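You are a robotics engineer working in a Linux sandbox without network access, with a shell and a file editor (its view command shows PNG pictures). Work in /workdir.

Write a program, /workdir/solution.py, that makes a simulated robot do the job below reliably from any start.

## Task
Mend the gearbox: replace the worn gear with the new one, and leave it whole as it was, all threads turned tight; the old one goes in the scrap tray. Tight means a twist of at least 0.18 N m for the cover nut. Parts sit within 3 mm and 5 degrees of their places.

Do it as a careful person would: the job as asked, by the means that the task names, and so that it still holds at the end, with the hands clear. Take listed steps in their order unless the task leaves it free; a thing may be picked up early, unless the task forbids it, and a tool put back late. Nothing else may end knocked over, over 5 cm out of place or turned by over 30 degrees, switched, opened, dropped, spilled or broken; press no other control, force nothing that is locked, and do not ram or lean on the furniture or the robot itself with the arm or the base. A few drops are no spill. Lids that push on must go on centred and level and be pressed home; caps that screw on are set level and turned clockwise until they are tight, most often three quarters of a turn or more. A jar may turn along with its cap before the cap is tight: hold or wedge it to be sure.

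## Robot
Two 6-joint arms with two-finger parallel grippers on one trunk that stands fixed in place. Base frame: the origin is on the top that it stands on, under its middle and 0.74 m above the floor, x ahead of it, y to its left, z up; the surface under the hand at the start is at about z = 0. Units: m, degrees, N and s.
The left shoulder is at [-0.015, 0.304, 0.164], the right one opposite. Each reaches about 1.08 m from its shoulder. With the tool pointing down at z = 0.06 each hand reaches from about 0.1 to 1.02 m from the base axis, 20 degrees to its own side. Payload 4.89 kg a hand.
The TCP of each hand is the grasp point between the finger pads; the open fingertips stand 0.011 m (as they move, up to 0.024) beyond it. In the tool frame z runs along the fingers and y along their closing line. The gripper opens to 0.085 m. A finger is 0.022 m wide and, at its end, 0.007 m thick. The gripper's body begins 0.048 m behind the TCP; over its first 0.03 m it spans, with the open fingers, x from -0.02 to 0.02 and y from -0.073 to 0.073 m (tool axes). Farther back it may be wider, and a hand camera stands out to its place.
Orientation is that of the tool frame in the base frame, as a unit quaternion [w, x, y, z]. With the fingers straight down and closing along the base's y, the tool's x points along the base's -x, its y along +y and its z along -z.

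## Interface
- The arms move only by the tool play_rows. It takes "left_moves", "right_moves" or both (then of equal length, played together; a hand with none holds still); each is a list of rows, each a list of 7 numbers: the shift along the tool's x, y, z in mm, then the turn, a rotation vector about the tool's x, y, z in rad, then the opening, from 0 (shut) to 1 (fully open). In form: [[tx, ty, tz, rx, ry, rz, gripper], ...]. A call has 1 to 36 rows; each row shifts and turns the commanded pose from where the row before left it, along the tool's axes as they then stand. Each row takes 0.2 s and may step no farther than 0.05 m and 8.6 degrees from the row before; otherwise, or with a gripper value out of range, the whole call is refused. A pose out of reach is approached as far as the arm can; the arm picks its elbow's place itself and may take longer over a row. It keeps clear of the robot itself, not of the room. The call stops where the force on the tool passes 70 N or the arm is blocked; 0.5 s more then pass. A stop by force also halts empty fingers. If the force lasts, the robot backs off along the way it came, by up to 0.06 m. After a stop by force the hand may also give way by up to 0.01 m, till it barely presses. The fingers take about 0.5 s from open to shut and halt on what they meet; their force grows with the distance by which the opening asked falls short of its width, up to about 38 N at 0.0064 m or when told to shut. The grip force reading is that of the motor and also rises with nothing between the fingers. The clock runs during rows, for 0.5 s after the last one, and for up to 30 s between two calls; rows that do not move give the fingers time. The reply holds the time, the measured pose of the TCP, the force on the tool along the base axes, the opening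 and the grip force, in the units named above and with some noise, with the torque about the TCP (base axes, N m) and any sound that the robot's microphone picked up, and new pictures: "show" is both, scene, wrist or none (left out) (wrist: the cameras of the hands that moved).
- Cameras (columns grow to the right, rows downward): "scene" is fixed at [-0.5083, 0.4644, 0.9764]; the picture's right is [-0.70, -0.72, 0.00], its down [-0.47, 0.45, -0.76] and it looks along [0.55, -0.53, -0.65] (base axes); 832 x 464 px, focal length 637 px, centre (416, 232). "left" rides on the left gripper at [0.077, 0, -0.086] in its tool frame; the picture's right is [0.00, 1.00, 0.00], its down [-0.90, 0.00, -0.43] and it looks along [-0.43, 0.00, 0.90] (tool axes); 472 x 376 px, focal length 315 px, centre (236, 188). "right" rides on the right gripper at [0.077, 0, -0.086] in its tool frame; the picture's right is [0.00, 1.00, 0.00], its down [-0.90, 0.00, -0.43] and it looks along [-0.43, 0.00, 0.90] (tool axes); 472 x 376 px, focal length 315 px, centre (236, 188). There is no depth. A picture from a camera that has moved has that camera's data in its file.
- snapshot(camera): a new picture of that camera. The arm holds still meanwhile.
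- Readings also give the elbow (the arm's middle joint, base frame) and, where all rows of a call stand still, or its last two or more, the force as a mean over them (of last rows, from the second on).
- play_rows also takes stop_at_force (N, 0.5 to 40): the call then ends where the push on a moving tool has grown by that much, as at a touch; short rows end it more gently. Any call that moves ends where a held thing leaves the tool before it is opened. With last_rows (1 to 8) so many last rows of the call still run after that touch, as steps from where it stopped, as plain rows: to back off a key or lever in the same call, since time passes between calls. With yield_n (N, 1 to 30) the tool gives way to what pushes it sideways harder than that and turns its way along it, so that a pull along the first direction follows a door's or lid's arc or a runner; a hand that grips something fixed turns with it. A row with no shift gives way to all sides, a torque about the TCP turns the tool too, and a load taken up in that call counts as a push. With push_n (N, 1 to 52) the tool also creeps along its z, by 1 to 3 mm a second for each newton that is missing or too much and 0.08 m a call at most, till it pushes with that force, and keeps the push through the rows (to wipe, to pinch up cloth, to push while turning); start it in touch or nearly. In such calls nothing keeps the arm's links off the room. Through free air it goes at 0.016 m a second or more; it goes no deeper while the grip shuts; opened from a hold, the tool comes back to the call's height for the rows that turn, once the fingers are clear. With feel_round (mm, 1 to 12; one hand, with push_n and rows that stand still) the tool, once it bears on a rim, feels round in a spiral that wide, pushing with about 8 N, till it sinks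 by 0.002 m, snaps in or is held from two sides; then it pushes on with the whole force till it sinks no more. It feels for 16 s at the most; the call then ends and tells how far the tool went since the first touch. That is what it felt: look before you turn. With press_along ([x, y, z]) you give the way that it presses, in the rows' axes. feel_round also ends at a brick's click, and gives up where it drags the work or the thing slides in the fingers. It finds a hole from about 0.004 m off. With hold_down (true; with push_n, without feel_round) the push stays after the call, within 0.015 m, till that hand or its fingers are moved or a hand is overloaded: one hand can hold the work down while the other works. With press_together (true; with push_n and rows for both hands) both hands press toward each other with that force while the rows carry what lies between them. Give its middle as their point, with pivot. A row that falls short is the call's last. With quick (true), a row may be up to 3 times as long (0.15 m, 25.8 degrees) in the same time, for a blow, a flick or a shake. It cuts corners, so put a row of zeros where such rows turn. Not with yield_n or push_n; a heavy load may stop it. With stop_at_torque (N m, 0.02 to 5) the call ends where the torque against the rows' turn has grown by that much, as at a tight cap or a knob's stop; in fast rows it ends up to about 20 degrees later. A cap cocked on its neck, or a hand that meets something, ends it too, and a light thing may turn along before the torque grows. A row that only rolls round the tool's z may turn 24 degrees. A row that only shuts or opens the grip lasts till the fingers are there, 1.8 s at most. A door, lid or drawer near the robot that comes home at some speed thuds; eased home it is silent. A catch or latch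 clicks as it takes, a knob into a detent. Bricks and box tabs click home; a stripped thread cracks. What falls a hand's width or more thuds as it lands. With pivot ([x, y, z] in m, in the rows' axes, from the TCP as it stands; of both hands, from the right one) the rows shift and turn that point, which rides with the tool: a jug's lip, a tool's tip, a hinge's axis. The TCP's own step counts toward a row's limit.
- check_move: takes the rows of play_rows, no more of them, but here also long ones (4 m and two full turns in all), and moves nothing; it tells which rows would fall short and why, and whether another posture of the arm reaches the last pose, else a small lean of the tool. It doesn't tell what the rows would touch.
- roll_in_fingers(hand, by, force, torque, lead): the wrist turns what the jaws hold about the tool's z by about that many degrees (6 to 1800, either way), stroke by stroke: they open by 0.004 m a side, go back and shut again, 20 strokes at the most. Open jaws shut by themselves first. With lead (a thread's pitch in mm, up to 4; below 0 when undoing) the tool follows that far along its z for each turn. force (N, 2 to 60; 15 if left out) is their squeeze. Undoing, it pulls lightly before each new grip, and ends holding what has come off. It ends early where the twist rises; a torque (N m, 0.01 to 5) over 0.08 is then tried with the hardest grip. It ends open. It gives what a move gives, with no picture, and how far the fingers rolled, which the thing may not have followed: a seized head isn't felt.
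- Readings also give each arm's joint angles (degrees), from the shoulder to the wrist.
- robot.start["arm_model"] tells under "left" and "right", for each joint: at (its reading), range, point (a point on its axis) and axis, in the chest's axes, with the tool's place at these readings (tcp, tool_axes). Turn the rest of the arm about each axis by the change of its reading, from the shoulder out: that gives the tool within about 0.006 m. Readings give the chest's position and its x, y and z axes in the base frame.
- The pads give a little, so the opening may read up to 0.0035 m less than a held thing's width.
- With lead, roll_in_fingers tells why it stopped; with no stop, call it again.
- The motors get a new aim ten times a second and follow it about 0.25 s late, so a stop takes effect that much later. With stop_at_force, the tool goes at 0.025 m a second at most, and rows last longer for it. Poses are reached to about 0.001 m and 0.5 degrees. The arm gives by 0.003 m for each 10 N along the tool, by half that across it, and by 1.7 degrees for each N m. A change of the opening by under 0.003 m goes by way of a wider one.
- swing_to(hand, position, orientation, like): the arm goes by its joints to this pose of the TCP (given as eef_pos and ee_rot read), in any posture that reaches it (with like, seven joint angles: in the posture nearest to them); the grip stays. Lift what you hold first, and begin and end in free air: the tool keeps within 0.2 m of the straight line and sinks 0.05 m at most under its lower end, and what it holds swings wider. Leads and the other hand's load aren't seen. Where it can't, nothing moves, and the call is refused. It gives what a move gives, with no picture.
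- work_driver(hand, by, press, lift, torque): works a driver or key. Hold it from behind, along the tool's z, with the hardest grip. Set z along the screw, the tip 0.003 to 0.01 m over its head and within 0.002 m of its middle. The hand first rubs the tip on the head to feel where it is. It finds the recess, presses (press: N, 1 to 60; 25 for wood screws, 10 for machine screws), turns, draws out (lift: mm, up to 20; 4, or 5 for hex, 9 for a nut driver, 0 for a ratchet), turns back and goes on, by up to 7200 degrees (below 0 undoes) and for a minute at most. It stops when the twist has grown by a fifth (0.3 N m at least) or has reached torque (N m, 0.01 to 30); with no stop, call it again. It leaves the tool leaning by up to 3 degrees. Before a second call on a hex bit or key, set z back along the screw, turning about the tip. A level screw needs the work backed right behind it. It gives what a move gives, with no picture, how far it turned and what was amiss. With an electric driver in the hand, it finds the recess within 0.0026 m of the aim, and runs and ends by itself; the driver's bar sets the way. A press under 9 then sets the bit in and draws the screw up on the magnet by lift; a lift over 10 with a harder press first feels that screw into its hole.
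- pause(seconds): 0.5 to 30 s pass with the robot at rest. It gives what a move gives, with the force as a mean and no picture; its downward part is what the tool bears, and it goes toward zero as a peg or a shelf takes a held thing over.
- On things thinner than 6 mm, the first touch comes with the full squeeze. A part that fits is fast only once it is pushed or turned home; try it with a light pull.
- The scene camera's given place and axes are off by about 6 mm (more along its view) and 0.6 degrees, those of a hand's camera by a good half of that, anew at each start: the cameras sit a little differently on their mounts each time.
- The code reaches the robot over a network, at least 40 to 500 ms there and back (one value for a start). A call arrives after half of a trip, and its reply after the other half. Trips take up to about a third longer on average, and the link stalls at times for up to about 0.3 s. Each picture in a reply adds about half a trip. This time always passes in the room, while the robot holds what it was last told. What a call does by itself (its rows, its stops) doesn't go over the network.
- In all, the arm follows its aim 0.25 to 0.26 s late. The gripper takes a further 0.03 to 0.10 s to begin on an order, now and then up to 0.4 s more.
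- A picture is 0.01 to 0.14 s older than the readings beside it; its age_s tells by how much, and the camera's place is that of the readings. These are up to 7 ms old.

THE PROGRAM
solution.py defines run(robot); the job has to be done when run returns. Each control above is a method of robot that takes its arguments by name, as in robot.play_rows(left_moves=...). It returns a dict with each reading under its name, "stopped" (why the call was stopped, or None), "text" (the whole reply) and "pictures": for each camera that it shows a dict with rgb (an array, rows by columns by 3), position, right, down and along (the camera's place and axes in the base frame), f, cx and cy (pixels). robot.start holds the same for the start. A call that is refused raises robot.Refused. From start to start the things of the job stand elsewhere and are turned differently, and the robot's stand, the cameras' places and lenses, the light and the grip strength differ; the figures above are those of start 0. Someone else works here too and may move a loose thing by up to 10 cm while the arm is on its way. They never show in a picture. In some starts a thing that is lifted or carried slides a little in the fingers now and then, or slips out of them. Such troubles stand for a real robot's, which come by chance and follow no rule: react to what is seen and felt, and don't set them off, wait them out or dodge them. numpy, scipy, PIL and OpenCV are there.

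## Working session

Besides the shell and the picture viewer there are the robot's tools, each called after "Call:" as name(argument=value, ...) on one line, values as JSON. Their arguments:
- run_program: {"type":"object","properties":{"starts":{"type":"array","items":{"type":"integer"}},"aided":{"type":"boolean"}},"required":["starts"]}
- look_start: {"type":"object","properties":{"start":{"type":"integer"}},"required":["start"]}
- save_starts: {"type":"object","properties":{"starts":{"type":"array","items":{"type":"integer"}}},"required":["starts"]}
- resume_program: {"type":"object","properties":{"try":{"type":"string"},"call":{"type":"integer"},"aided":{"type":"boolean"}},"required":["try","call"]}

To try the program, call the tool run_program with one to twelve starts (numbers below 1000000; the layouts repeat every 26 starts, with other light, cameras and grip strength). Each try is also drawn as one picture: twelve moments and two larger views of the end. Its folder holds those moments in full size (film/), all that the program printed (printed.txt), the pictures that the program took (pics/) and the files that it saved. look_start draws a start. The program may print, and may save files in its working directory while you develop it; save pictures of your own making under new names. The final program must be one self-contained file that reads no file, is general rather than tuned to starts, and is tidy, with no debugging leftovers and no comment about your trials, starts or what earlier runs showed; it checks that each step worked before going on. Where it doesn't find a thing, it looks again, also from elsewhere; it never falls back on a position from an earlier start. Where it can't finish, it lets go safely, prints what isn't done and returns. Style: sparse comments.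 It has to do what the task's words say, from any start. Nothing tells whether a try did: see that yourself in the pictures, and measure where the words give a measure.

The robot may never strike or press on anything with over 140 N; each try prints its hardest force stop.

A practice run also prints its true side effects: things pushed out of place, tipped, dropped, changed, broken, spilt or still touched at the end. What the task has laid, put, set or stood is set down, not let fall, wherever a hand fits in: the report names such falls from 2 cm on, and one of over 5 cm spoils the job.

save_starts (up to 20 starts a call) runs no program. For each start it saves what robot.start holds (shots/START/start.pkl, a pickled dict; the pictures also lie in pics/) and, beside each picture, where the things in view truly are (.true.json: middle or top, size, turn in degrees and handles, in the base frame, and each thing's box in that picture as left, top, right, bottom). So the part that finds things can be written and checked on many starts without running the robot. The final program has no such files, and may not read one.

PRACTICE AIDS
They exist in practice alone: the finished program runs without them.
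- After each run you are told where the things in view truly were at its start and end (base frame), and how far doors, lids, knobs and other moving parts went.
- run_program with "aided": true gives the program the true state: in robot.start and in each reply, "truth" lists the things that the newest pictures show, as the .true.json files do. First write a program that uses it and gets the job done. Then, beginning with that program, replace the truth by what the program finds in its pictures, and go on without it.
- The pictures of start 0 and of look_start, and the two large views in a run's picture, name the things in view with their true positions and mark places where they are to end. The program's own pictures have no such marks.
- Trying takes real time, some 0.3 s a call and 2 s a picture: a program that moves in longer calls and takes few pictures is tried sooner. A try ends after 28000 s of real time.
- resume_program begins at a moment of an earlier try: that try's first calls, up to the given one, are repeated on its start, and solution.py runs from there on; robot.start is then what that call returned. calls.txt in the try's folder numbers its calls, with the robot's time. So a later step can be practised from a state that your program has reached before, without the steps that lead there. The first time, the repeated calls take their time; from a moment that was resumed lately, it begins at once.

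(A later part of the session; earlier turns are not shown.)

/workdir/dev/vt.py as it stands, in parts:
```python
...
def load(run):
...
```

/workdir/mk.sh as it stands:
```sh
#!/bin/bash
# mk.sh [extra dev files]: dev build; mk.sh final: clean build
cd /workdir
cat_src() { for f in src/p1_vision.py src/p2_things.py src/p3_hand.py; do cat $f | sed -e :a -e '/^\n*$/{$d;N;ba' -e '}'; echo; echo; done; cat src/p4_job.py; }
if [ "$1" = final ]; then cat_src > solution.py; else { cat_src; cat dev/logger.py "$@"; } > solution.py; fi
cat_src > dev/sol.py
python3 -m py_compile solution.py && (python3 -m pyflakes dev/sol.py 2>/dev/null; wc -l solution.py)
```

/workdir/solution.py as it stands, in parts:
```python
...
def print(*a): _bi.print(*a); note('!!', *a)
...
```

```bash
cd /workdir && sed -n '/^rescue cover/,/^locate/p' runs/051_start298/trace.txt | cut -c1-150; export OMP_NUM_THREADS=1; time timeout 560 python3 dev/dry3.py 0 26 | tail -34 | cut -c1-200
```

```text
rescue cover
use left
   #263 503s l r17  [  36.4 -265.8  100.7] az59.7 t0.6 F [-0.6, -0.3, 0.1] T 0.03 w76.1 
   #264 507s l r5 stop_at=4 [  35.1 -265.8   14.5] az59.7 t0.3 F [0.2, -0.7, 1.6] T 0.02 w76.1 stopped in row 5 (left hand): the force on the tool cha
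   #265 508s l r1  [  34.7 -265.8   21.5] az59.6 t0.4 F [0.3, 0.6, 0.1] T 0.01 w76.1 
   #266 510s l r2  [  34.8 -265.8   21.7] az59.7 t0.3 F [0.08, 0.01, 0.24] T -0.01 w56.1 
lift cover
   #267 511s l r1 stop_at=9 [  35.7 -264.7   31.9] az59.7 t0.3 F [-0.6, -0.3, -0.3] T 0.0 w56.1 
draw_out cover
   #268 515s l r4 stop_at=6 [  53.8 -197.6   31.1] az59.7 t0.3 F [-0.1, 0.1, -1.0] T 0.02 w56.1 
   #269 520s l r6 stop_at=9 [  54.3 -197.3  148.6] az59.7 t0.3 F [0.5, -0.5, 0.0] T 0.03 w56.1 
park cover 
set_down cover 
   #271 524s l r7  [  39.4 -175.9   99.2] az89.9 t0.4 F [-0.3, -0.3, -1.1] T -0.01 w56.1 
   #272 528s l r4 stop_at=6 [  40.8 -175.5   35.2] az89.9 t0.1 F [-0.4, -0.3, -0.3] T 0.03 w56.1 
   #273 531s l r14 push_n=4.0 [  40.7 -176.6   21.8] az89.8 t0.2 F [0.05, 0.31, 1.03] T 0.0 w56.1 
   #274 534s l r9 push_n=4.0 [  40.6 -176.5   21.8] az89.8 t0.2 F [-0.07, 0.17, 3.62] T 0.0 w56.1 
   #275 535s l r1  [  40.6 -176.4   21.8] az89.8 t0.2 F [0.7, 0.0, 1.6] T 0.02 w56.1 
   #276 536s l r2  [  41.1 -175.9   21.7] az89.8 t0.2 F [-0.07, 0.02, 0.01] T 0.03 w69.5 
locate cover
0 True 928 newgea(164,144) 0/0 newgea(214,65) 0/0 idler(230,-5) 0/0 cover(275,-185) 5/0 covern(250,-71) 0/0
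1 True 970 newgea(234,166) 0/0 idler(215,-5) 0/0 cover(230,-245) 0/0 covern(220,55) 2/0
2 True 994 newgea(57,234) 12/5 idler(246,-55) 0/0 cover(271,-310) 0/0 covern(246,-115) 5/0
3 True 988 newgea(182,151) 0/0 idler(275,125) 0/0 cover(310,239) 0/0 covern(280,56) 0/0
4 True 931 newgea(237,181) 0/0 idler(260,105) 0/0 cover(300,-226) 0/0 covern(280,20) 5/0
5 True 815 newgea(283,96) 0/0 idler(180,-114) 0/0 cover(265,-29) 19/0 covern(220,-80) 5/0
6 True 929 newgea(29,-159) 38/0 idler(220,-134) 0/0 cover(196,-260) 5/0 covern(175,-150) 0/0
7 True 878 newgea(16,-241) 30/15 idler(210,20) 0/0 cover(190,200) 0/0 covern(200,74) 2/0
8 True 1018 newgea(189,222) 0/0 idler(264,-105) 0/0 cover(295,-216) 0/0 covern(259,-50) 5/0
9 True 896 newgea(96,-6) 5/30 idler(199,-229) 0/0 cover(340,300) 5/0 covern(195,-160) 0/0
10 True 1131 newgea(52,163) 20/0 newgea(274,-86) 0/0 idler(295,-221) 0/0 cover(75,-210) 18/0 covern(240,-44) 5/0
11 True 974 newgea(101,185) 0/0 idler(295,-146) 0/0 cover(275,180) 5/0 covern(270,-74) 8/0
12 True 989 newgea(149,207) 0/0 idler(280,99) 0/0 cover(55,195) 10/0 covern(261,-55) 2/0
13 True 837 newgea(82,-273) 12/15 idler(216,0) 0/0 cover(210,200) 5/0 covern(216,65) 5/0
14 True 1026 wornge(255,104) 0/0 newgea(240,171) 0/0 idler(225,-5) 0/0 cover(290,-215) 0/0 covern(220,71) 8/0
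15 True 919 wornge(190,-55) 0/0 newgea(246,130) 0/0 idler(260,45) 0/0 cover(261,-80) 2/15 covern(199,25) 2/0
16 True 948 newgea(32,171) 30/0 idler(70,-210) 18/0 cover(310,246) 0/0 covern(280,125) 0/0
17 True 885 newgea(232,-129) 0/0 idler(231,-60) 0/0 cover(236,-215) 0/0 covern(210,-6) 2/0
18 True 1024 newgea(79,-49) 12/30 idler(285,-100) 0/0 cover(301,100) 8/2 covern(280,-44) 2/0
19 True 1066 newgea(246,148) 0/0 idler(256,-75) 0/0 cover(260,289) 5/0 covern(250,-134) 8/0
20 True 1070 newgea(90,208) 5/0 idler(280,115) 0/0 cover(344,311) 8/0 covern(290,221) 0/0
21 True 954 newgea(142,221) 5/0 idler(225,95) 0/0 cover(210,-285) 25/8 covern(200,-170) 0/0
22 True 1230 wornge(239,-4) 0/0 newgea(259,223) 0/0 idler(210,160) 0/0 cover(304,-241) 0/0 cover(340,-230) 5/0 covern(239,91) 12/0
23 True 979 newgea(183,171) 0/0 idler(270,135) 0/0 cover(340,300) 8/0 covern(265,-134) 2/0
24 True 942 newgea(181,260) 10/0 idler(271,-60) 0/0 cover(294,-225) 0/0 covern(259,-110) 2/0
25 True 949 newgea(294,113) 0/0 idler(275,-15) 0/0 cover(334,-284) 0/0 covern(255,-80) 8/0
new gear 28 [90.2  6.4  3.4]
idler 26 [99.3  0.7  0. ]
cover 27 [94.2  4.9  0.9]
cover nut 26 [96.4  3.6  0. ]
worn gear 3 [100.   0.   0.]
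rows 971.9230769230769
real	2m6.425s
user	4m0.815s
sys	0m4.285s
```

```bash
cd /workdir && ./mk.sh final && cp solution.py dev/final_052.py && rm -rf dev/src_052 && cp -r src dev/src_052 && grep -n -i -E "open\(|pickle|truth|FAKE|dev only|start [0-9]" solution.py; awk 'length>120' solution.py | wc -l; diff dev/final_045.py solution.py
```

```text
1486 solution.py
0
591c591
<         balls = [(base, 0.075), (base - 0.09 * up, 0.08), (shoulder, 0.075), (upper, 0.065),
---
>         balls = [(base, 0.075), (base - 0.09 * up, 0.088), (shoulder, 0.075), (upper, 0.065),
603,604d602
<         if load is not None:
<             hand += [(x, y, z + 0.007, 0.007) for x, y, z in frame(load.bounds, 0, -0.006) + self.load_offset[:3]]
605a604,606
>         if load is not None:
>             edge, level = frame(load.bounds, 0.007, -0.006) + self.load_offset[:3], unit(tools[:, 3])
>             balls += [(tools[:, :3] + x * level + y * aside + z * up, 0.007) for x, y, z in edge]
1101c1102
<         hand.take(part)
---
>         self.lift(part)
1194a1196,1197
>         if not part.seated:
>             self.draw_out(part)
1196a1200,1210
>     def draw_out(self, part):
>         """Carries the part just over the table, if need be, away from the other arm's base and shoulder."""
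>         hand = self.hand
>         shifts = poses(np.vstack([length * unit(ANY_HEADING) for length in np.arange(0, 0.11, 0.01)]), 0)
>         posts = hand.other.body(hand.other.rest[None], FULL_OPENING)[0][0, 1:3] * [1, 1, 0]
>         gaps = np.minimum(part.distance(posts - shifts[:, None, :3]).min(1), 0.12)
>         free = hand.clearance(hand.pose + shifts, hand.width, part, self.lying()) > 0
>         best = np.argmax(gaps * free)
>         if gaps[best] > gaps[0]:
>             hand.shift(hand.pose + shifts[best], stop_at_force=6)
> 
1407a1422,1423
>             if not hand.lost():
>                 hand.settle(part.hold - 0.014)
```

Call:
run_program(starts=[308,309,310,311,312,313,314,315,316,317,318,319])

```text
start 308: the program ran to its end; ended at 670 s after 352 calls; force stops 0; side effects: none; picture: runs/052_start308/film.png
truly, at the start (base frame, m): gearbox housing middle [0.131, 0.09, 0.029], turned -68.0 degrees; new gear middle [0.259, 0.223, 0.009], turned 68.0 degrees; gearbox cover middle [0.138, 0.073, 0.04], turned -68.0 degrees; cover nut middle [0.138, 0.073, 0.054], turned -68.0 degrees; scrap tray top [0.17, -0.123, 0.004], turned -65.0 degrees; gearbox leaflet middle [0.417, 0.088, 0.133], turned -92.0 degrees; white patch lead middle [0.385, 0.51, 0.003]; yellow patch lead middle [0.385, 0.54, 0.003]; white jack plug middle [0.538, 0.511, 0.006], turned -90.0 degrees; blue patch lead middle [0.385, 0.57, 0.003]; yellow jack plug middle [0.538, 0.541, 0.006], turned -90.0 degrees; blue jack plug middle [0.538, 0.571, 0.006], turned -90.0 degrees; red jack plug middle [0.538, -0.331, 0.006], turned -90.0 degrees; green jack plug middle [0.538, -0.359, 0.006], turned -90.0 degrees; red patch lead middle [0.385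, -0.33, 0.003]
truly, at the end (base frame, m): gearbox housing middle [0.132, 0.087, 0.029], turned -69.0 degrees; new gear middle [0.129, 0.094, 0.028], turned 0.0 degrees; idler gear middle [0.138, 0.07, 0.035], turned -98.0 degrees; gearbox cover middle [0.138, 0.07, 0.039], turned -69.0 degrees; cover nut middle [0.138, 0.07, 0.054], turned 125.0 degrees; worn gear middle [0.17, -0.125, 0.013], turned -74.0 degrees; scrap tray top [0.17, -0.124, 0.004], turned -65.0 degrees; gearbox leaflet middle [0.417, 0.088, 0.133], turned -92.0 degrees; scrap tray middle [0.17, -0.124, 0.006], turned -65.0 degrees; spares tray middle [0.197, 0.328, 0.006], turned -93.0 degrees; red jack plug middle [0.232, -0.331, 0.006], turned -90.0 degrees; white jack plug middle [0.232, 0.511, 0.006], turned -90.0 degrees
The cover nut is tight at 0.32 N m.
The gearbox is mended.

start 309: the program ran to its end; ended at 664 s after 382 calls; force stops 0; side effects: none; picture: runs/052_start309/film.png
truly, at the start (base frame, m): gearbox housing middle [0.23, -0.019, 0.029], turned -115.0 degrees; new gear middle [0.183, 0.171, 0.013], turned 18.0 degrees; gearbox cover middle [0.222, -0.035, 0.04], turned -115.0 degrees; cover nut middle [0.222, -0.035, 0.054], turned -115.0 degrees; scrap tray top [0.137, -0.229, 0.004], turned -104.0 degrees; gearbox leaflet middle [0.448, -0.029, 0.133], turned -91.0 degrees; red jack plug middle [0.538, -0.431, 0.006], turned -90.0 degrees; green jack plug middle [0.538, -0.459, 0.006], turned -90.0 degrees; red patch lead middle [0.385, -0.43, 0.003]; green patch lead middle [0.385, -0.46, 0.003]; white jack plug middle [0.538, 0.411, 0.006], turned -90.0 degrees; yellow jack plug middle [0.538, 0.441, 0.006], turned -90.0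 degrees; white patch lead middle [0.385, 0.41, 0.003]; blue jack plug middle [0.538, 0.471, 0.006], turned -90.0 degrees; yellow patch lead middle [0.385, 0.44, 0.003]
truly, at the end (base frame, m): gearbox housing middle [0.229, -0.017, 0.029], turned -115.0 degrees; gearbox cover middle [0.221, -0.034, 0.039], turned -115.0 degrees; cover nut middle [0.221, -0.033, 0.054], turned -145.0 degrees; worn gear middle [0.139, -0.228, 0.013], turned -121.0 degrees; scrap tray top [0.137, -0.229, 0.004], turned -104.0 degrees; gearbox leaflet middle [0.448, -0.029, 0.133], turned -91.0 degrees; scrap tray middle [0.137, -0.229, 0.006], turned -104.0 degrees; spares tray middle [0.149, 0.195, 0.006], turned -88.0 degrees; red jack plug middle [0.232, -0.431, 0.006], turned -90.0 degrees; red patch lead middle [0.385, -0.43, 0.003]; green jack plug middle [0.232, -0.459, 0.006], turned -90.0 degrees; green patch lead middle [0.385, -0.46, 0.003]
Trouble: the worn gear slipped out of the fingers.
The cover nut is tight at 0.35 N m.
The gearbox is mended.

start 310: the program ran to its end; ended at 646 s after 352 calls; force stops 0; side effects: none; picture: runs/052_start310/film.png
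truly, at the start (base frame, m): gearbox housing middle [0.183, 0.049, 0.029], turned -82.0 degrees; new gear middle [0.182, 0.26, 0.013], turned -7.0 degrees; gearbox cover middle [0.185, 0.031, 0.04], turned -82.0 degrees; cover nut middle [0.185, 0.031, 0.054], turned -82.0 degrees; scrap tray top [0.138, -0.149, 0.004], turned -95.0 degrees; gearbox leaflet middle [0.421, 0.017, 0.133], turned -73.0 degrees; white jack plug middle [0.538, 0.461, 0.006], turned -90.0 degrees; yellow jack plug middle [0.538, 0.491, 0.006], turned -90.0 degrees; blue jack plug middle [0.538, 0.521, 0.006], turned -90.0 degrees; white patch lead middle [0.385, 0.46, 0.003]; yellow patch lead middle [0.385, 0.49, 0.003]; blue patch lead middle [0.385, 0.52, 0.003]; white jack plug middle [0.232, 0.461, 0.006], turned -90.0 degrees; yellow jack plug middle [0.232, 0.491, 0.006], turned -90.0 degrees; blue jack plug middle [0.232, 0.521, 0.006], turned -90.0 degrees
truly, at the end (base frame, m): gearbox housing middle [0.182, 0.047, 0.029], turned -82.0 degrees; new gear middle [0.181, 0.054, 0.028], turned -73.0 degrees; idler gear middle [0.184, 0.029, 0.035], turned -54.0 degrees; gearbox cover middle [0.184, 0.029, 0.039], turned -82.0 degrees; cover nut middle [0.184, 0.029, 0.054], turned 107.0 degrees; worn gear middle [0.139, -0.149, 0.013], turned -90.0 degrees; scrap tray top [0.138, -0.149, 0.004], turned -95.0 degrees; scrap tray middle [0.138, -0.149, 0.006], turned -95.0 degrees; spares tray middle [0.149, 0.24, 0.006], turned -91.0 degrees; gearbox leaflet middle [0.421, 0.017, 0.133], turned -73.0 degrees; red jack plug middle [0.232, -0.381, 0.006], turned -90.0 degrees
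The cover nut is tight at 0.35 N m.
The gearbox is mended.

start 311: the program ran to its end; ended at 625 s after 342 calls; force stops 0; side effects: none; picture: runs/052_start311/film.png
truly, at the start (base frame, m): gearbox housing middle [0.171, -0.007, 0.029], turned -115.0 degrees; new gear middle [0.294, 0.113, 0.009], turned -8.0 degrees; gearbox cover middle [0.164, -0.023, 0.04], turned -115.0 degrees; cover nut middle [0.164, -0.023, 0.054], turned -115.0 degrees; scrap tray top [0.195, -0.226, 0.004], turned -84.0 degrees; gearbox leaflet middle [0.466, -0.002, 0.133], turned -79.0 degrees; white jack plug middle [0.538, 0.411, 0.006], turned -90.0 degrees; yellow jack plug middle [0.538, 0.441, 0.006], turned -90.0 degrees; red jack plug middle [0.538, -0.431, 0.006], turned -90.0 degrees; red patch lead middle [0.385, -0.43, 0.003]; blue jack plug middle [0.538, 0.471, 0.006], turned -90.0 degrees; green jack plug middle [0.538, -0.459, 0.006], turned -90.0 degrees; green patch lead middle [0.385, -0.46, 0.003]; white patch lead middle [0.385, 0.41, 0.003]; red jack plug middle [0.232, -0.431, 0.006], turned -90.0 degrees; green jack plug middle [0.232, -0.459, 0.006], turned -90.0 degrees
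truly, at the end (base frame, m): gearbox housing middle [0.168, -0.005, 0.029], turned -116.0 degrees; gearbox cover middle [0.16, -0.021, 0.039], turned -116.0 degrees; cover nut middle [0.16, -0.021, 0.054], turned -55.0 degrees; worn gear middle [0.194, -0.23, 0.013], turned -121.0 degrees; scrap tray top [0.195, -0.226, 0.004], turned -84.0 degrees; scrap tray middle [0.195, -0.226, 0.006], turned -84.0 degrees; gearbox leaflet middle [0.466, -0.002, 0.133], turned -79.0 degrees; spares tray middle [0.145, 0.195, 0.006], turned -96.0 degrees; red jack plug middle [0.232, -0.431, 0.006], turned -90.0 degrees; green jack plug middle [0.232, -0.459, 0.006], turned -90.0 degrees; red patch lead middle [0.385, -0.43, 0.003]
The cover nut is tight at 0.32 N m.
The gearbox is mended.

start 312: the program ran to its end; ended at 585 s after 337 calls; force stops 0; side effects: none; picture: runs/052_start312/film.png
truly, at the start (base frame, m): gearbox housing middle [0.138, -0.063, 0.029], turned -81.0 degrees; new gear middle [0.164, 0.144, 0.013], turned -39.0 degrees; gearbox cover middle [0.141, -0.081, 0.04], turned -81.0 degrees; cover nut middle [0.141, -0.081, 0.054], turned -81.0 degrees; scrap tray top [0.136, -0.265, 0.004], turned -85.0 degrees; gearbox leaflet middle [0.454, -0.09, 0.133], turned -83.0 degrees; green patch lead middle [0.385, -0.51, 0.003]; red patch lead middle [0.385, -0.48, 0.003]; green jack plug middle [0.538, -0.509, 0.006], turned -90.0 degrees; red jack plug middle [0.538, -0.481, 0.006], turned -90.0 degrees; spares tray middle [0.185, 0.171, 0.006], turned -91.0 degrees; scrap tray middle [0.136, -0.265, 0.006], turned -85.0 degrees
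truly, at the end (base frame, m): gearbox housing middle [0.138, -0.065, 0.029], turned -82.0 degrees; idler gear middle [0.14, -0.083, 0.035], turned -9.0 degrees; gearbox cover middle [0.14, -0.083, 0.039], turned -83.0 degrees; cover nut middle [0.14, -0.083, 0.054], turned 83.0 degrees; worn gear middle [0.137, -0.264, 0.013], turned -86.0 degrees; scrap tray top [0.136, -0.265, 0.004], turned -85.0 degrees; scrap tray middle [0.136, -0.265, 0.006], turned -85.0 degrees; spares tray middle [0.185, 0.171, 0.006], turned -91.0 degrees; gearbox leaflet middle [0.454, -0.09, 0.133], turned -83.0 degrees; red jack plug middle [0.232, -0.481, 0.006], turned -90.0 degrees
The cover nut is tight at 0.31 N m.
The gearbox is mended.

start 313: the program ran to its end; ended at 697 s after 409 calls; force stops 0; side effects: none; picture: runs/052_start313/film.png
truly, at the start (base frame, m): gearbox housing middle [0.137, 0.1, 0.029], turned -95.0 degrees; new gear middle [0.235, 0.166, 0.009], turned 54.0 degrees; gearbox cover middle [0.136, 0.082, 0.04], turned -95.0 degrees; cover nut middle [0.136, 0.082, 0.054], turned -95.0 degrees; scrap tray top [0.14, -0.117, 0.004], turned -101.0 degrees; gearbox leaflet middle [0.415, 0.062, 0.133], turned -100.0 degrees; white patch lead middle [0.385, 0.51, 0.003]; yellow patch lead middle [0.385, 0.54, 0.003]; blue patch lead middle [0.385, 0.57, 0.003]; white jack plug middle [0.538, 0.511, 0.006], turned -90.0 degrees; yellow jack plug middle [0.538, 0.541, 0.006], turned -90.0 degrees; blue jack plug middle [0.538, 0.571, 0.006], turned -90.0 degrees
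truly, at the end (base frame, m): gearbox housing middle [0.137, 0.099, 0.029], turned -95.0 degrees; new gear middle [0.137, 0.107, 0.028], turned -25.0 degrees; idler gear middle [0.135, 0.081, 0.035], turned -116.0 degrees; gearbox cover middle [0.135, 0.081, 0.039], turned -94.0 degrees; cover nut middle [0.135, 0.081, 0.054], turned 115.0 degrees; worn gear middle [0.141, -0.115, 0.013], turned -90.0 degrees; scrap tray top [0.14, -0.118, 0.004], turned -101.0 degrees; scrap tray middle [0.14, -0.118, 0.006], turned -101.0 degrees; spares tray middle [0.189, 0.318, 0.006], turned -84.0 degrees; gearbox leaflet middle [0.415, 0.062, 0.133], turned -100.0 degrees
Trouble: the fingers missed the cover nut.
The cover nut is tight at 0.30 N m.
The gearbox is mended.

start 314: the program ran to its end; ended at 633 s after 376 calls; force stops 0; side effects: none; picture: runs/052_start314/film.png
truly, at the start (base frame, m): gearbox housing middle [0.174, -0.006, 0.029], turned -99.0 degrees; new gear middle [0.057, 0.234, 0.009], turned 166.0 degrees; gearbox cover middle [0.171, -0.024, 0.04], turned -99.0 degrees; cover nut middle [0.171, -0.024, 0.054], turned -99.0 degrees; worn gear middle [0.175, 0.002, 0.028], turned -99.0 degrees; red jack plug middle [0.538, -0.431, 0.006], turned -90.0 degrees; green jack plug middle [0.538, -0.459, 0.006], turned -90.0 degrees; white jack plug middle [0.538, 0.411, 0.006], turned -90.0 degrees; yellow jack plug middle [0.538, 0.441, 0.006], turned -90.0 degrees; red patch lead middle [0.385, -0.43, 0.003]; gearbox leaflet middle [0.421, -0.036, 0.133], turned -78.0 degrees; blue jack plug middle [0.538, 0.471, 0.006], turned -90.0 degrees; green patch lead middle [0.385, -0.46, 0.003]; blue patch lead middle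 [0.385, 0.47, 0.003]; red jack plug middle [0.232, -0.431, 0.006], turned -90.0 degrees
truly, at the end (base frame, m): gearbox housing middle [0.173, -0.005, 0.029], turned -100.0 degrees; new gear middle [0.174, 0.003, 0.028], turned -127.0 degrees; gearbox cover middle [0.17, -0.023, 0.039], turned -100.0 degrees; cover nut middle [0.17, -0.023, 0.054], turned -133.0 degrees; worn gear middle [0.162, -0.226, 0.013], turned -104.0 degrees; scrap tray top [0.163, -0.227, 0.004], turned -119.0 degrees; gearbox leaflet middle [0.421, -0.036, 0.133], turned -78.0 degrees; scrap tray middle [0.163, -0.227, 0.006], turned -119.0 degrees; spares tray middle [0.143, 0.191, 0.006], turned -90.0 degrees; red jack plug middle [0.232, -0.431, 0.006], turned -90.0 degrees; green jack plug middle [0.232, -0.459, 0.006], turned -90.0 degrees; red patch lead middle [0.385, -0.43, 0.003]
The cover nut is tight at 0.32 N m.
The gearbox is mended.

start 315: the program ran to its end; ended at 730 s after 363 calls; force stops 0; side effects: none; picture: runs/052_start315/film.png
truly, at the start (base frame, m): gearbox housing middle [0.217, -0.031, 0.029], turned -54.0 degrees; new gear middle [0.182, 0.151, 0.013], turned 158.0 degrees; gearbox cover middle [0.228, -0.046, 0.04], turned -54.0 degrees; cover nut middle [0.228, -0.046, 0.054], turned -54.0 degrees; scrap tray top [0.183, -0.23, 0.004], turned -80.0 degrees; gearbox leaflet middle [0.466, -0.014, 0.133], turned -98.0 degrees; red jack plug middle [0.538, -0.431, 0.006], turned -90.0 degrees; green jack plug middle [0.538, -0.459, 0.006], turned -90.0 degrees; red patch lead middle [0.385, -0.43, 0.003]; green patch lead middle [0.385, -0.46, 0.003]; white jack plug middle [0.538, 0.411, 0.006], turned -90.0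 degrees
truly, at the end (base frame, m): gearbox housing middle [0.215, -0.031, 0.029], turned -55.0 degrees; new gear middle [0.211, -0.025, 0.028], turned 104.0 degrees; idler gear middle [0.226, -0.046, 0.035], turned -59.0 degrees; gearbox cover middle [0.225, -0.046, 0.039], turned -55.0 degrees; cover nut middle [0.226, -0.046, 0.054], turned 96.0 degrees; worn gear middle [0.182, -0.233, 0.013], turned -63.0 degrees; scrap tray top [0.183, -0.23, 0.004], turned -80.0 degrees; gearbox leaflet middle [0.466, -0.014, 0.133], turned -98.0 degrees; spares tray middle [0.173, 0.178, 0.006], turned -123.0 degrees; scrap tray middle [0.183, -0.23, 0.006], turned -80.0 degrees; red jack plug middle [0.232, -0.431, 0.006], turned -90.0 degrees; red patch lead middle [0.385, -0.43, 0.003]
The cover nut is tight at 0.35 N m.
The gearbox is mended.

start 316: the program ran to its end; ended at 764 s after 364 calls; force stops 0; side effects: none; picture: runs/052_start316/film.png
truly, at the start (base frame, m): gearbox housing middle [0.206, -0.021, 0.029], turned -68.0 degrees; new gear middle [0.237, 0.181, 0.009], turned 115.0 degrees; gearbox cover middle [0.212, -0.038, 0.04], turned -68.0 degrees; cover nut middle [0.212, -0.038, 0.054], turned -68.0 degrees; scrap tray top [0.165, -0.217, 0.004], turned -95.0 degrees; gearbox leaflet middle [0.462, -0.003, 0.133], turned -85.0 degrees; red jack plug middle [0.538, -0.431, 0.006], turned -90.0 degrees; green jack plug middle [0.538, -0.459, 0.006], turned -90.0 degrees; red patch lead middle [0.385, -0.43, 0.003]; green patch lead middle [0.385, -0.46, 0.003]; white jack plug middle [0.538, 0.411, 0.006], turned -90.0 degrees; yellow jack plug middle [0.538, 0.441, 0.006], turned -90.0 degrees; white patch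 lead middle [0.385, 0.41, 0.003]
truly, at the end (base frame, m): gearbox housing middle [0.205, -0.022, 0.029], turned -69.0 degrees; new gear middle [0.201, -0.015, 0.028], turned 46.0 degrees; idler gear middle [0.211, -0.039, 0.035], turned -160.0 degrees; gearbox cover middle [0.211, -0.039, 0.039], turned -68.0 degrees; cover nut middle [0.211, -0.039, 0.054], turned 39.0 degrees; worn gear middle [0.165, -0.215, 0.013], turned -61.0 degrees; scrap tray top [0.165, -0.217, 0.004], turned -95.0 degrees; gearbox leaflet middle [0.462, -0.003, 0.133], turned -85.0 degrees; scrap tray middle [0.165, -0.217, 0.006], turned -95.0 degrees; spares tray middle [0.15, 0.17, 0.006], turned -95.0 degrees; red patch lead middle [0.385, -0.43, 0.003]
The cover nut is tight at 0.33 N m.
The gearbox is mended.

start 317: the program ran to its end; ended at 543 s after 339 calls; force stops 0; side effects: none; picture: runs/052_start317/film.png
truly, at the start (base frame, m): gearbox housing middle [0.138, -0.013, 0.029], turned -118.0 degrees; new gear middle [0.283, 0.097, 0.009], turned 2.0 degrees; gearbox cover middle [0.13, -0.029, 0.04], turned -118.0 degrees; cover nut middle [0.13, -0.029, 0.054], turned -118.0 degrees; scrap tray top [0.157, -0.218, 0.004], turned -94.0 degrees; red jack plug middle [0.538, -0.431, 0.006], turned -90.0 degrees; green jack plug middle [0.538, -0.459, 0.006], turned -90.0 degrees; gearbox leaflet middle [0.449, -0.014, 0.133], turned -87.0 degrees; red patch lead middle [0.385, -0.43, 0.003]; green patch lead middle [0.385, -0.46, 0.003]; white jack plug middle [0.538, 0.411, 0.006], turned -90.0 degrees; yellow jack plug middle [0.538, 0.441, 0.006], turned -90.0 degrees; white patch lead middle [0.385, 0.41, 0.003]; blue jack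 plug middle [0.538, 0.471, 0.006], turned -90.0 degrees
truly, at the end (base frame, m): gearbox housing middle [0.137, -0.012, 0.029], turned -119.0 degrees; gearbox cover middle [0.128, -0.028, 0.039], turned -119.0 degrees; cover nut middle [0.128, -0.028, 0.054], turned -44.0 degrees; worn gear middle [0.158, -0.22, 0.013], turned -121.0 degrees; scrap tray top [0.157, -0.218, 0.004], turned -94.0 degrees; scrap tray middle [0.157, -0.218, 0.006], turned -94.0 degrees; gearbox leaflet middle [0.449, -0.014, 0.133], turned -87.0 degrees; spares tray middle [0.131, 0.196, 0.006], turned -106.0 degrees; red jack plug middle [0.232, -0.431, 0.006], turned -90.0 degrees; green jack plug middle [0.232, -0.459, 0.006], turned -90.0 degrees; red patch lead middle [0.385, -0.43, 0.003]
The cover nut is tight at 0.34 N m.
The gearbox is mended.

start 318: the program ran to its end; ended at 734 s after 422 calls; force stops 0; side effects: none; picture: runs/052_start318/film.png
truly, at the start (base frame, m): gearbox housing middle [0.166, -0.003, 0.029], turned 98.0 degrees; new gear middle [0.029, -0.159, 0.013], turned 124.0 degrees; gearbox cover middle [0.164, 0.015, 0.04], turned 98.0 degrees; cover nut middle [0.164, 0.015, 0.054], turned 98.0 degrees
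truly, at the end (base frame, m): gearbox housing middle [0.167, -0.004, 0.029], turned 98.0 degrees; new gear middle [0.167, -0.011, 0.028], turned 175.0 degrees; idler gear middle [0.164, 0.014, 0.035], turned 52.0 degrees; gearbox cover middle [0.164, 0.014, 0.039], turned 98.0 degrees; cover nut middle [0.164, 0.014, 0.054], turned -114.0 degrees; worn gear middle [0.039, 0.22, 0.013], turned 100.0 degrees; scrap tray top [0.036, 0.222, 0.004], turned 102.0 degrees; scrap tray middle [0.036, 0.222, 0.006], turned 102.0 degrees; spares tray middle [0.054, -0.198, 0.006], turned 88.0 degrees; gearbox leaflet middle [-0.204, 0.006, 0.133], turned 76.0 degrees
Trouble: the fingers missed the cover.
Trouble: the cover is out of reach.
Trouble: the cover is out of reach.
The cover nut is tight at 0.32 N m.
The gearbox is mended.

start 319: the program ran to its end; ended at 661 s after 298 calls; force stops 0; side effects: gear nut on the floor; picture: runs/052_start319/film.png
truly, at the start (base frame, m): gearbox housing middle [0.129, 0.007, 0.029], turned 107.0 degrees; new gear middle [0.016, -0.241, 0.013], turned 102.0 degrees; gearbox cover middle [0.124, 0.024, 0.04], turned 107.0 degrees; cover nut middle [0.124, 0.024, 0.054], turned 107.0 degrees; scrap tray top [0.023, 0.227, 0.004], turned 114.0 degrees
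truly, at the end (base frame, m): gearbox housing middle [0.129, 0.006, 0.029], turned 107.0 degrees; new gear middle [0.016, -0.241, 0.013], turned 102.0 degrees; gearbox cover middle [0.124, 0.023, 0.04], turned 107.0 degrees; cover nut middle [0.2, 0.447, -0.728], turned 125.0 degrees; scrap tray top [0.023, 0.227, 0.004], turned 114.0 degrees
Trouble: the cover nut slipped out of the fingers.
Trouble: the cover nut is not to be found.
Trouble: the cover nut is not to be found.
Trouble: the cover nut is not to be found.
Trouble: the cover nut is not to be found.
Trouble: the cover nut is not to be found.
Not done: take off the cover nut; take off the cover; take off the idler; put the worn gear in the scrap tray; put on the new gear; put on the idler; put on the cover; put on the cover nut; tighten the cover nut.
```

View /workdir/runs/052_start319/film.png

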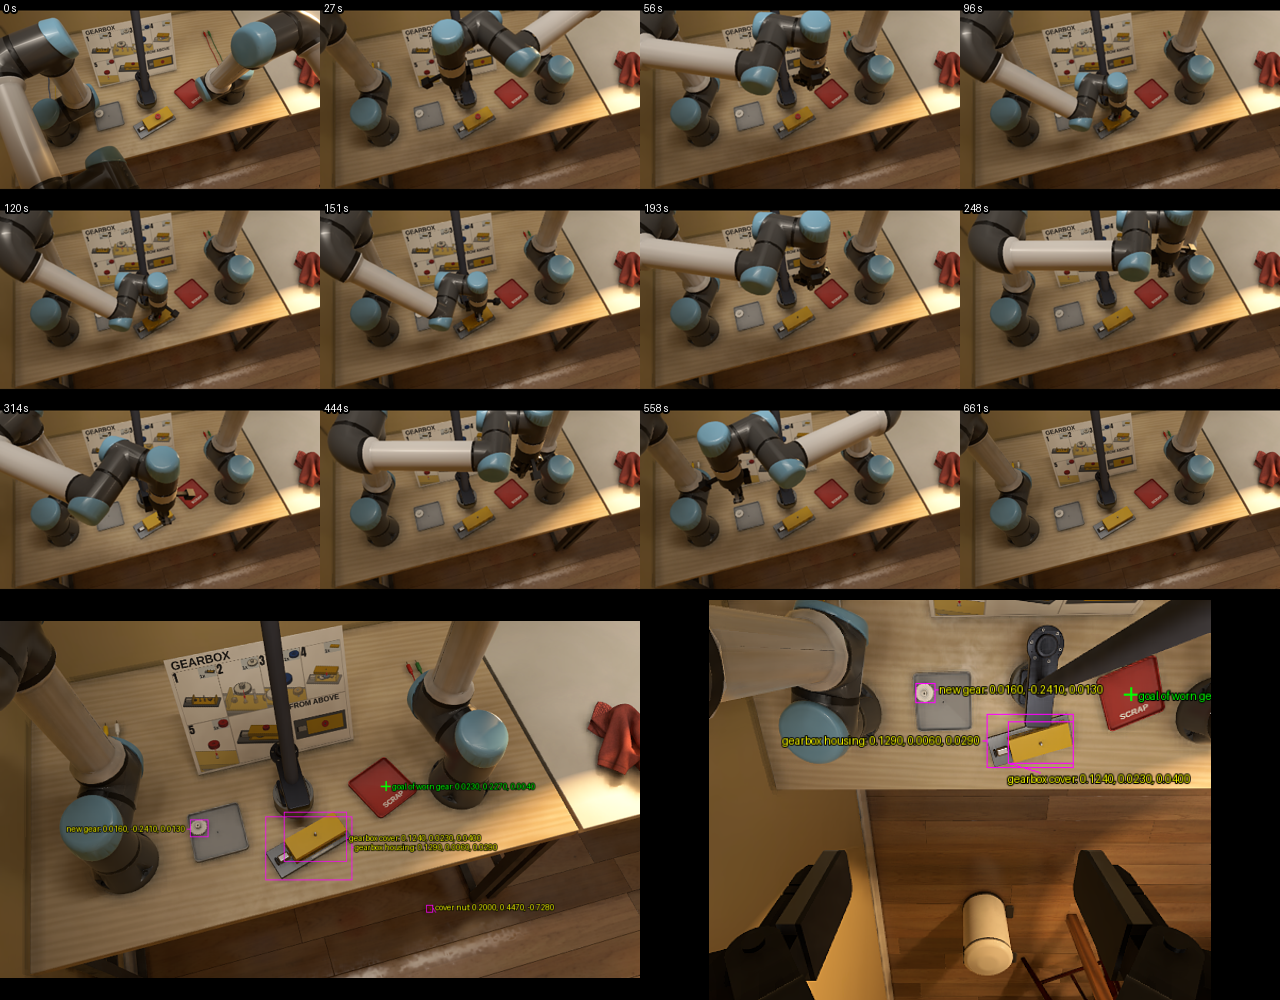

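```bash
cd /workdir; cmp solution.py dev/final_052.py; sed -n 88,122p runs/052_start319/calls.txt | tr '\n' ';'; echo; for f in $(ls runs/052_start319/pics/*.json | head -30); do python3 -c "
import json,sys
j=json.load(open('$f')); print('$f'.split('/')[-1],[round(x,3) for x in j.get('position',[])])"; done; for f in $(grep -l "slipped out" runs/0[2-5]*/trace.txt); do grep -B3 "slipped out" $f | grep -E "left the tool|slipped" | cut -c1-110 | tr '\n' ' '; echo $f; done | tail -30
```

```text
88 157.7 s play_rows;89 161.1 s play_rows;90 161.9 s play_rows;91 162.6 s play_rows;92 163.4 s play_rows;93 164.6 s play_rows;94 168.0 s play_rows;95 169.3 s play_rows;96 170.5 s play_rows;97 172.2 s check_move;98 174.7 s play_rows;99 175.9 s play_rows;100 176.0 s check_move;101 177.2 s play_rows;102 177.4 s check_move;103 182.0 s play_rows;104 182.2 s check_move;105 186.6 s play_rows;106 186.7 s check_move;107 189.8 s play_rows;108 190.0 s check_move;109 193.2 s play_rows;110 193.2 s check_move;111 196.4 s play_rows;112 203.4 s check_move;113 206.5 s play_rows;114 209.7 s play_rows;115 212.9 s play_rows;116 213.0 s check_move;117 218.3 s play_rows;118 218.4 s check_move;119 221.6 s play_rows;120 221.7 s check_move;121 224.9 s play_rows;122 225.0 s check_move;
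000_left.json [0.593, 0.411, 0.338]
000_right.json [0.468, -0.132, 0.416]
000_scene.json [0.569, -0.093, 1.095]
008_left.json [0.234, -0.06, 0.465]
011_left.json [0.158, 0.017, 0.465]
013_left.json [0.081, -0.059, 0.465]
016_left.json [0.16, -0.137, 0.465]
019_left.json [0.107, 0.019, 0.225]
021_left.json [0.097, 0.058, 0.306]
023_left.json [0.151, -0.011, 0.305]
026_left.json [0.141, 0.029, 0.226]
034_right.json [0.158, 0.137, 0.464]
036_right.json [0.083, 0.059, 0.465]
039_right.json [0.159, -0.018, 0.466]
041_right.json [0.236, 0.059, 0.466]
045_right.json [0.139, 0.029, 0.226]
047_right.json [0.142, 0.024, 0.306]
049_right.json [0.095, 0.057, 0.305]
052_right.json [0.104, 0.019, 0.225]
054_right.json [0.103, 0.029, 0.226]
125_right.json [0.186, 0.143, 0.186]
127_right.json [0.174, 0.133, 0.185]
130_right.json [0.238, 0.059, 0.466]
132_right.json [0.158, -0.016, 0.466]
134_right.json [0.082, 0.059, 0.466]
137_right.json [0.159, 0.137, 0.465]
144_left.json [0.335, 0.001, 0.468]
147_left.json [0.259, 0.076, 0.466]
149_left.json [0.181, -0.0, 0.465]
151_left.json [0.258, -0.076, 0.465]
!! Trouble: the cover nut slipped out of the fingers. runs/020_start78/trace.txt
!! Trouble: the cover nut slipped out of the fingers. !! Trouble: the cover slipped out of the fingers. runs/020_start79/trace.txt
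!! Trouble: the cover nut slipped out of the fingers. !! Trouble: the cover slipped out of the fingers. !! Trouble: the idler slipped out of the fingers. runs/020_start80/trace.txt
!! Trouble: the cover nut slipped out of the fingers. runs/020_start81/trace.txt
!! Trouble: the cover nut slipped out of the fingers. runs/020_start86/trace.txt
!! Trouble: the idler slipped out of the fingers. runs/020_start87/trace.txt
!! Trouble: the cover nut slipped out of the fingers. !! Trouble: the cover slipped out of the fingers. runs/020_start89/trace.txt
!! Trouble: the cover slipped out of the fingers. !! Trouble: the worn gear slipped out of the fingers. runs/020_start90/trace.txt
!! Trouble: the cover slipped out of the fingers. !! Trouble: the worn gear slipped out of the fingers. runs/020_start92/trace.txt
   #276 489s l r14  [  43.  -170.4  100.3] az-102.1 t0.3 F [0.3, 0.9, -0.4] T 0.01 w0.0 stopped in row 7 (left !! Trouble: the cover slipped out of the fingers. runs/021_start80/trace.txt
   #117 257s r r4 stop_at=6 [259.  -80.9  39.9] az-89.8 t0.0 F [-0.2, 0.1, 0.3] T -0.02 w0.0 stopped in row 4  !! Trouble: the cover slipped out of the fingers. runs/021_start93/trace.txt
   #192 337s r r19  [234.5 -10.3  98.2] az-115.7 t0.5 F [-0.4, 0.2, -0.9] T -0.02 w0.0 stopped in row 19 (righ !! Trouble: the new gear slipped out of the fingers. runs/022_start101/trace.txt
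   #122 246s l r4 stop_at=6 [ 299.9 -213.9   56. ] az90.2 t0.0 F [-0.5, -0.3, 0.0] T -0.01 w0.0 stopped in row !! Trouble: the cover slipped out of the fingers. runs/022_start82/trace.txt
   #244 435s l r19  [ 328.6 -275.2   98.6] az72.3 t0.1 F [-0.2, -0.1, 0.0] T -0.02 w0.1 stopped in row 8 (left !! Trouble: the cover slipped out of the fingers. runs/023_start103/trace.txt
!! Trouble: the idler slipped out of the fingers. runs/023_start106/trace.txt
   #226 410s l r15  [148.1  -0.3  99.2] az-97.4 t0.3 F [-0.6, 0.5, -0.2] T -0.02 w0.1 stopped in row 14 (left  !! Trouble: the idler slipped out of the fingers. runs/027_start214/trace.txt
   #185 423s l r12  [150.3 -43.7  99.3] az99.7 t0.8 F [-0.2, 0.5, -0.2] T -0.01 w0.1 stopped in row 9 (left ha !! Trouble: the worn gear slipped out of the fingers. runs/028_start222/trace.txt
   #278 527s l r17  [159.2 -22.7  98.5] az-134.8 t0.1 F [0.0, 0.7, 0.0] T 0.02 w0.2 stopped in row 15 (left ha !! Trouble: the cover nut slipped out of the fingers. runs/028_start224/trace.txt
!! Trouble: the worn gear slipped out of the fingers. runs/032_start11/trace.txt
!! Trouble: the new gear slipped out of the fingers. !! Trouble: the cover slipped out of the fingers. runs/032_start12/trace.txt
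!! Trouble: the new gear slipped out of the fingers. runs/032_start3/trace.txt
!! Trouble: the cover nut slipped out of the fingers. !! Trouble: the new gear slipped out of the fingers. !! Trouble: the cover nut slipped out of the fingers. runs/032_start4/trace.txt
!! Trouble: the cover nut slipped out of the fingers. !! Trouble: the new gear slipped out of the fingers. !! Trouble: the new gear slipped out of the fingers. runs/032_start5/trace.txt
   #101 227s l r4 stop_at=6 [268.2 -99.9  46.3] az-89.8 t0.2 F [0.1, -0.2, 0.5] T 0.0 w0.1 stopped in row 4 (l !! Trouble: the cover nut slipped out of the fingers. !! Trouble: the cover slipped out of the fingers. !! Trouble: the idler slipped out of the fingers. !! Trouble: the new gear slipped out of the fingers. runs/032_start8/trace.txt
   #108 208s l r16  [280.8 -44.9 100.5] az-121.4 t0.3 F [-0.1, 0.5, -1.0] T 0.01 w0.0 stopped in row 13 (left  !! Trouble: the cover nut slipped out of the fingers. runs/035_start226/trace.txt
   #316 520s l r17  [ 281.6 -205.4  101.2] az-107.2 t0.4 F [-0.6, -0.6, 0.3] T 0.03 w0.0 stopped in row 8 (lef !! Trouble: the cover slipped out of the fingers. runs/044_start265/trace.txt
```

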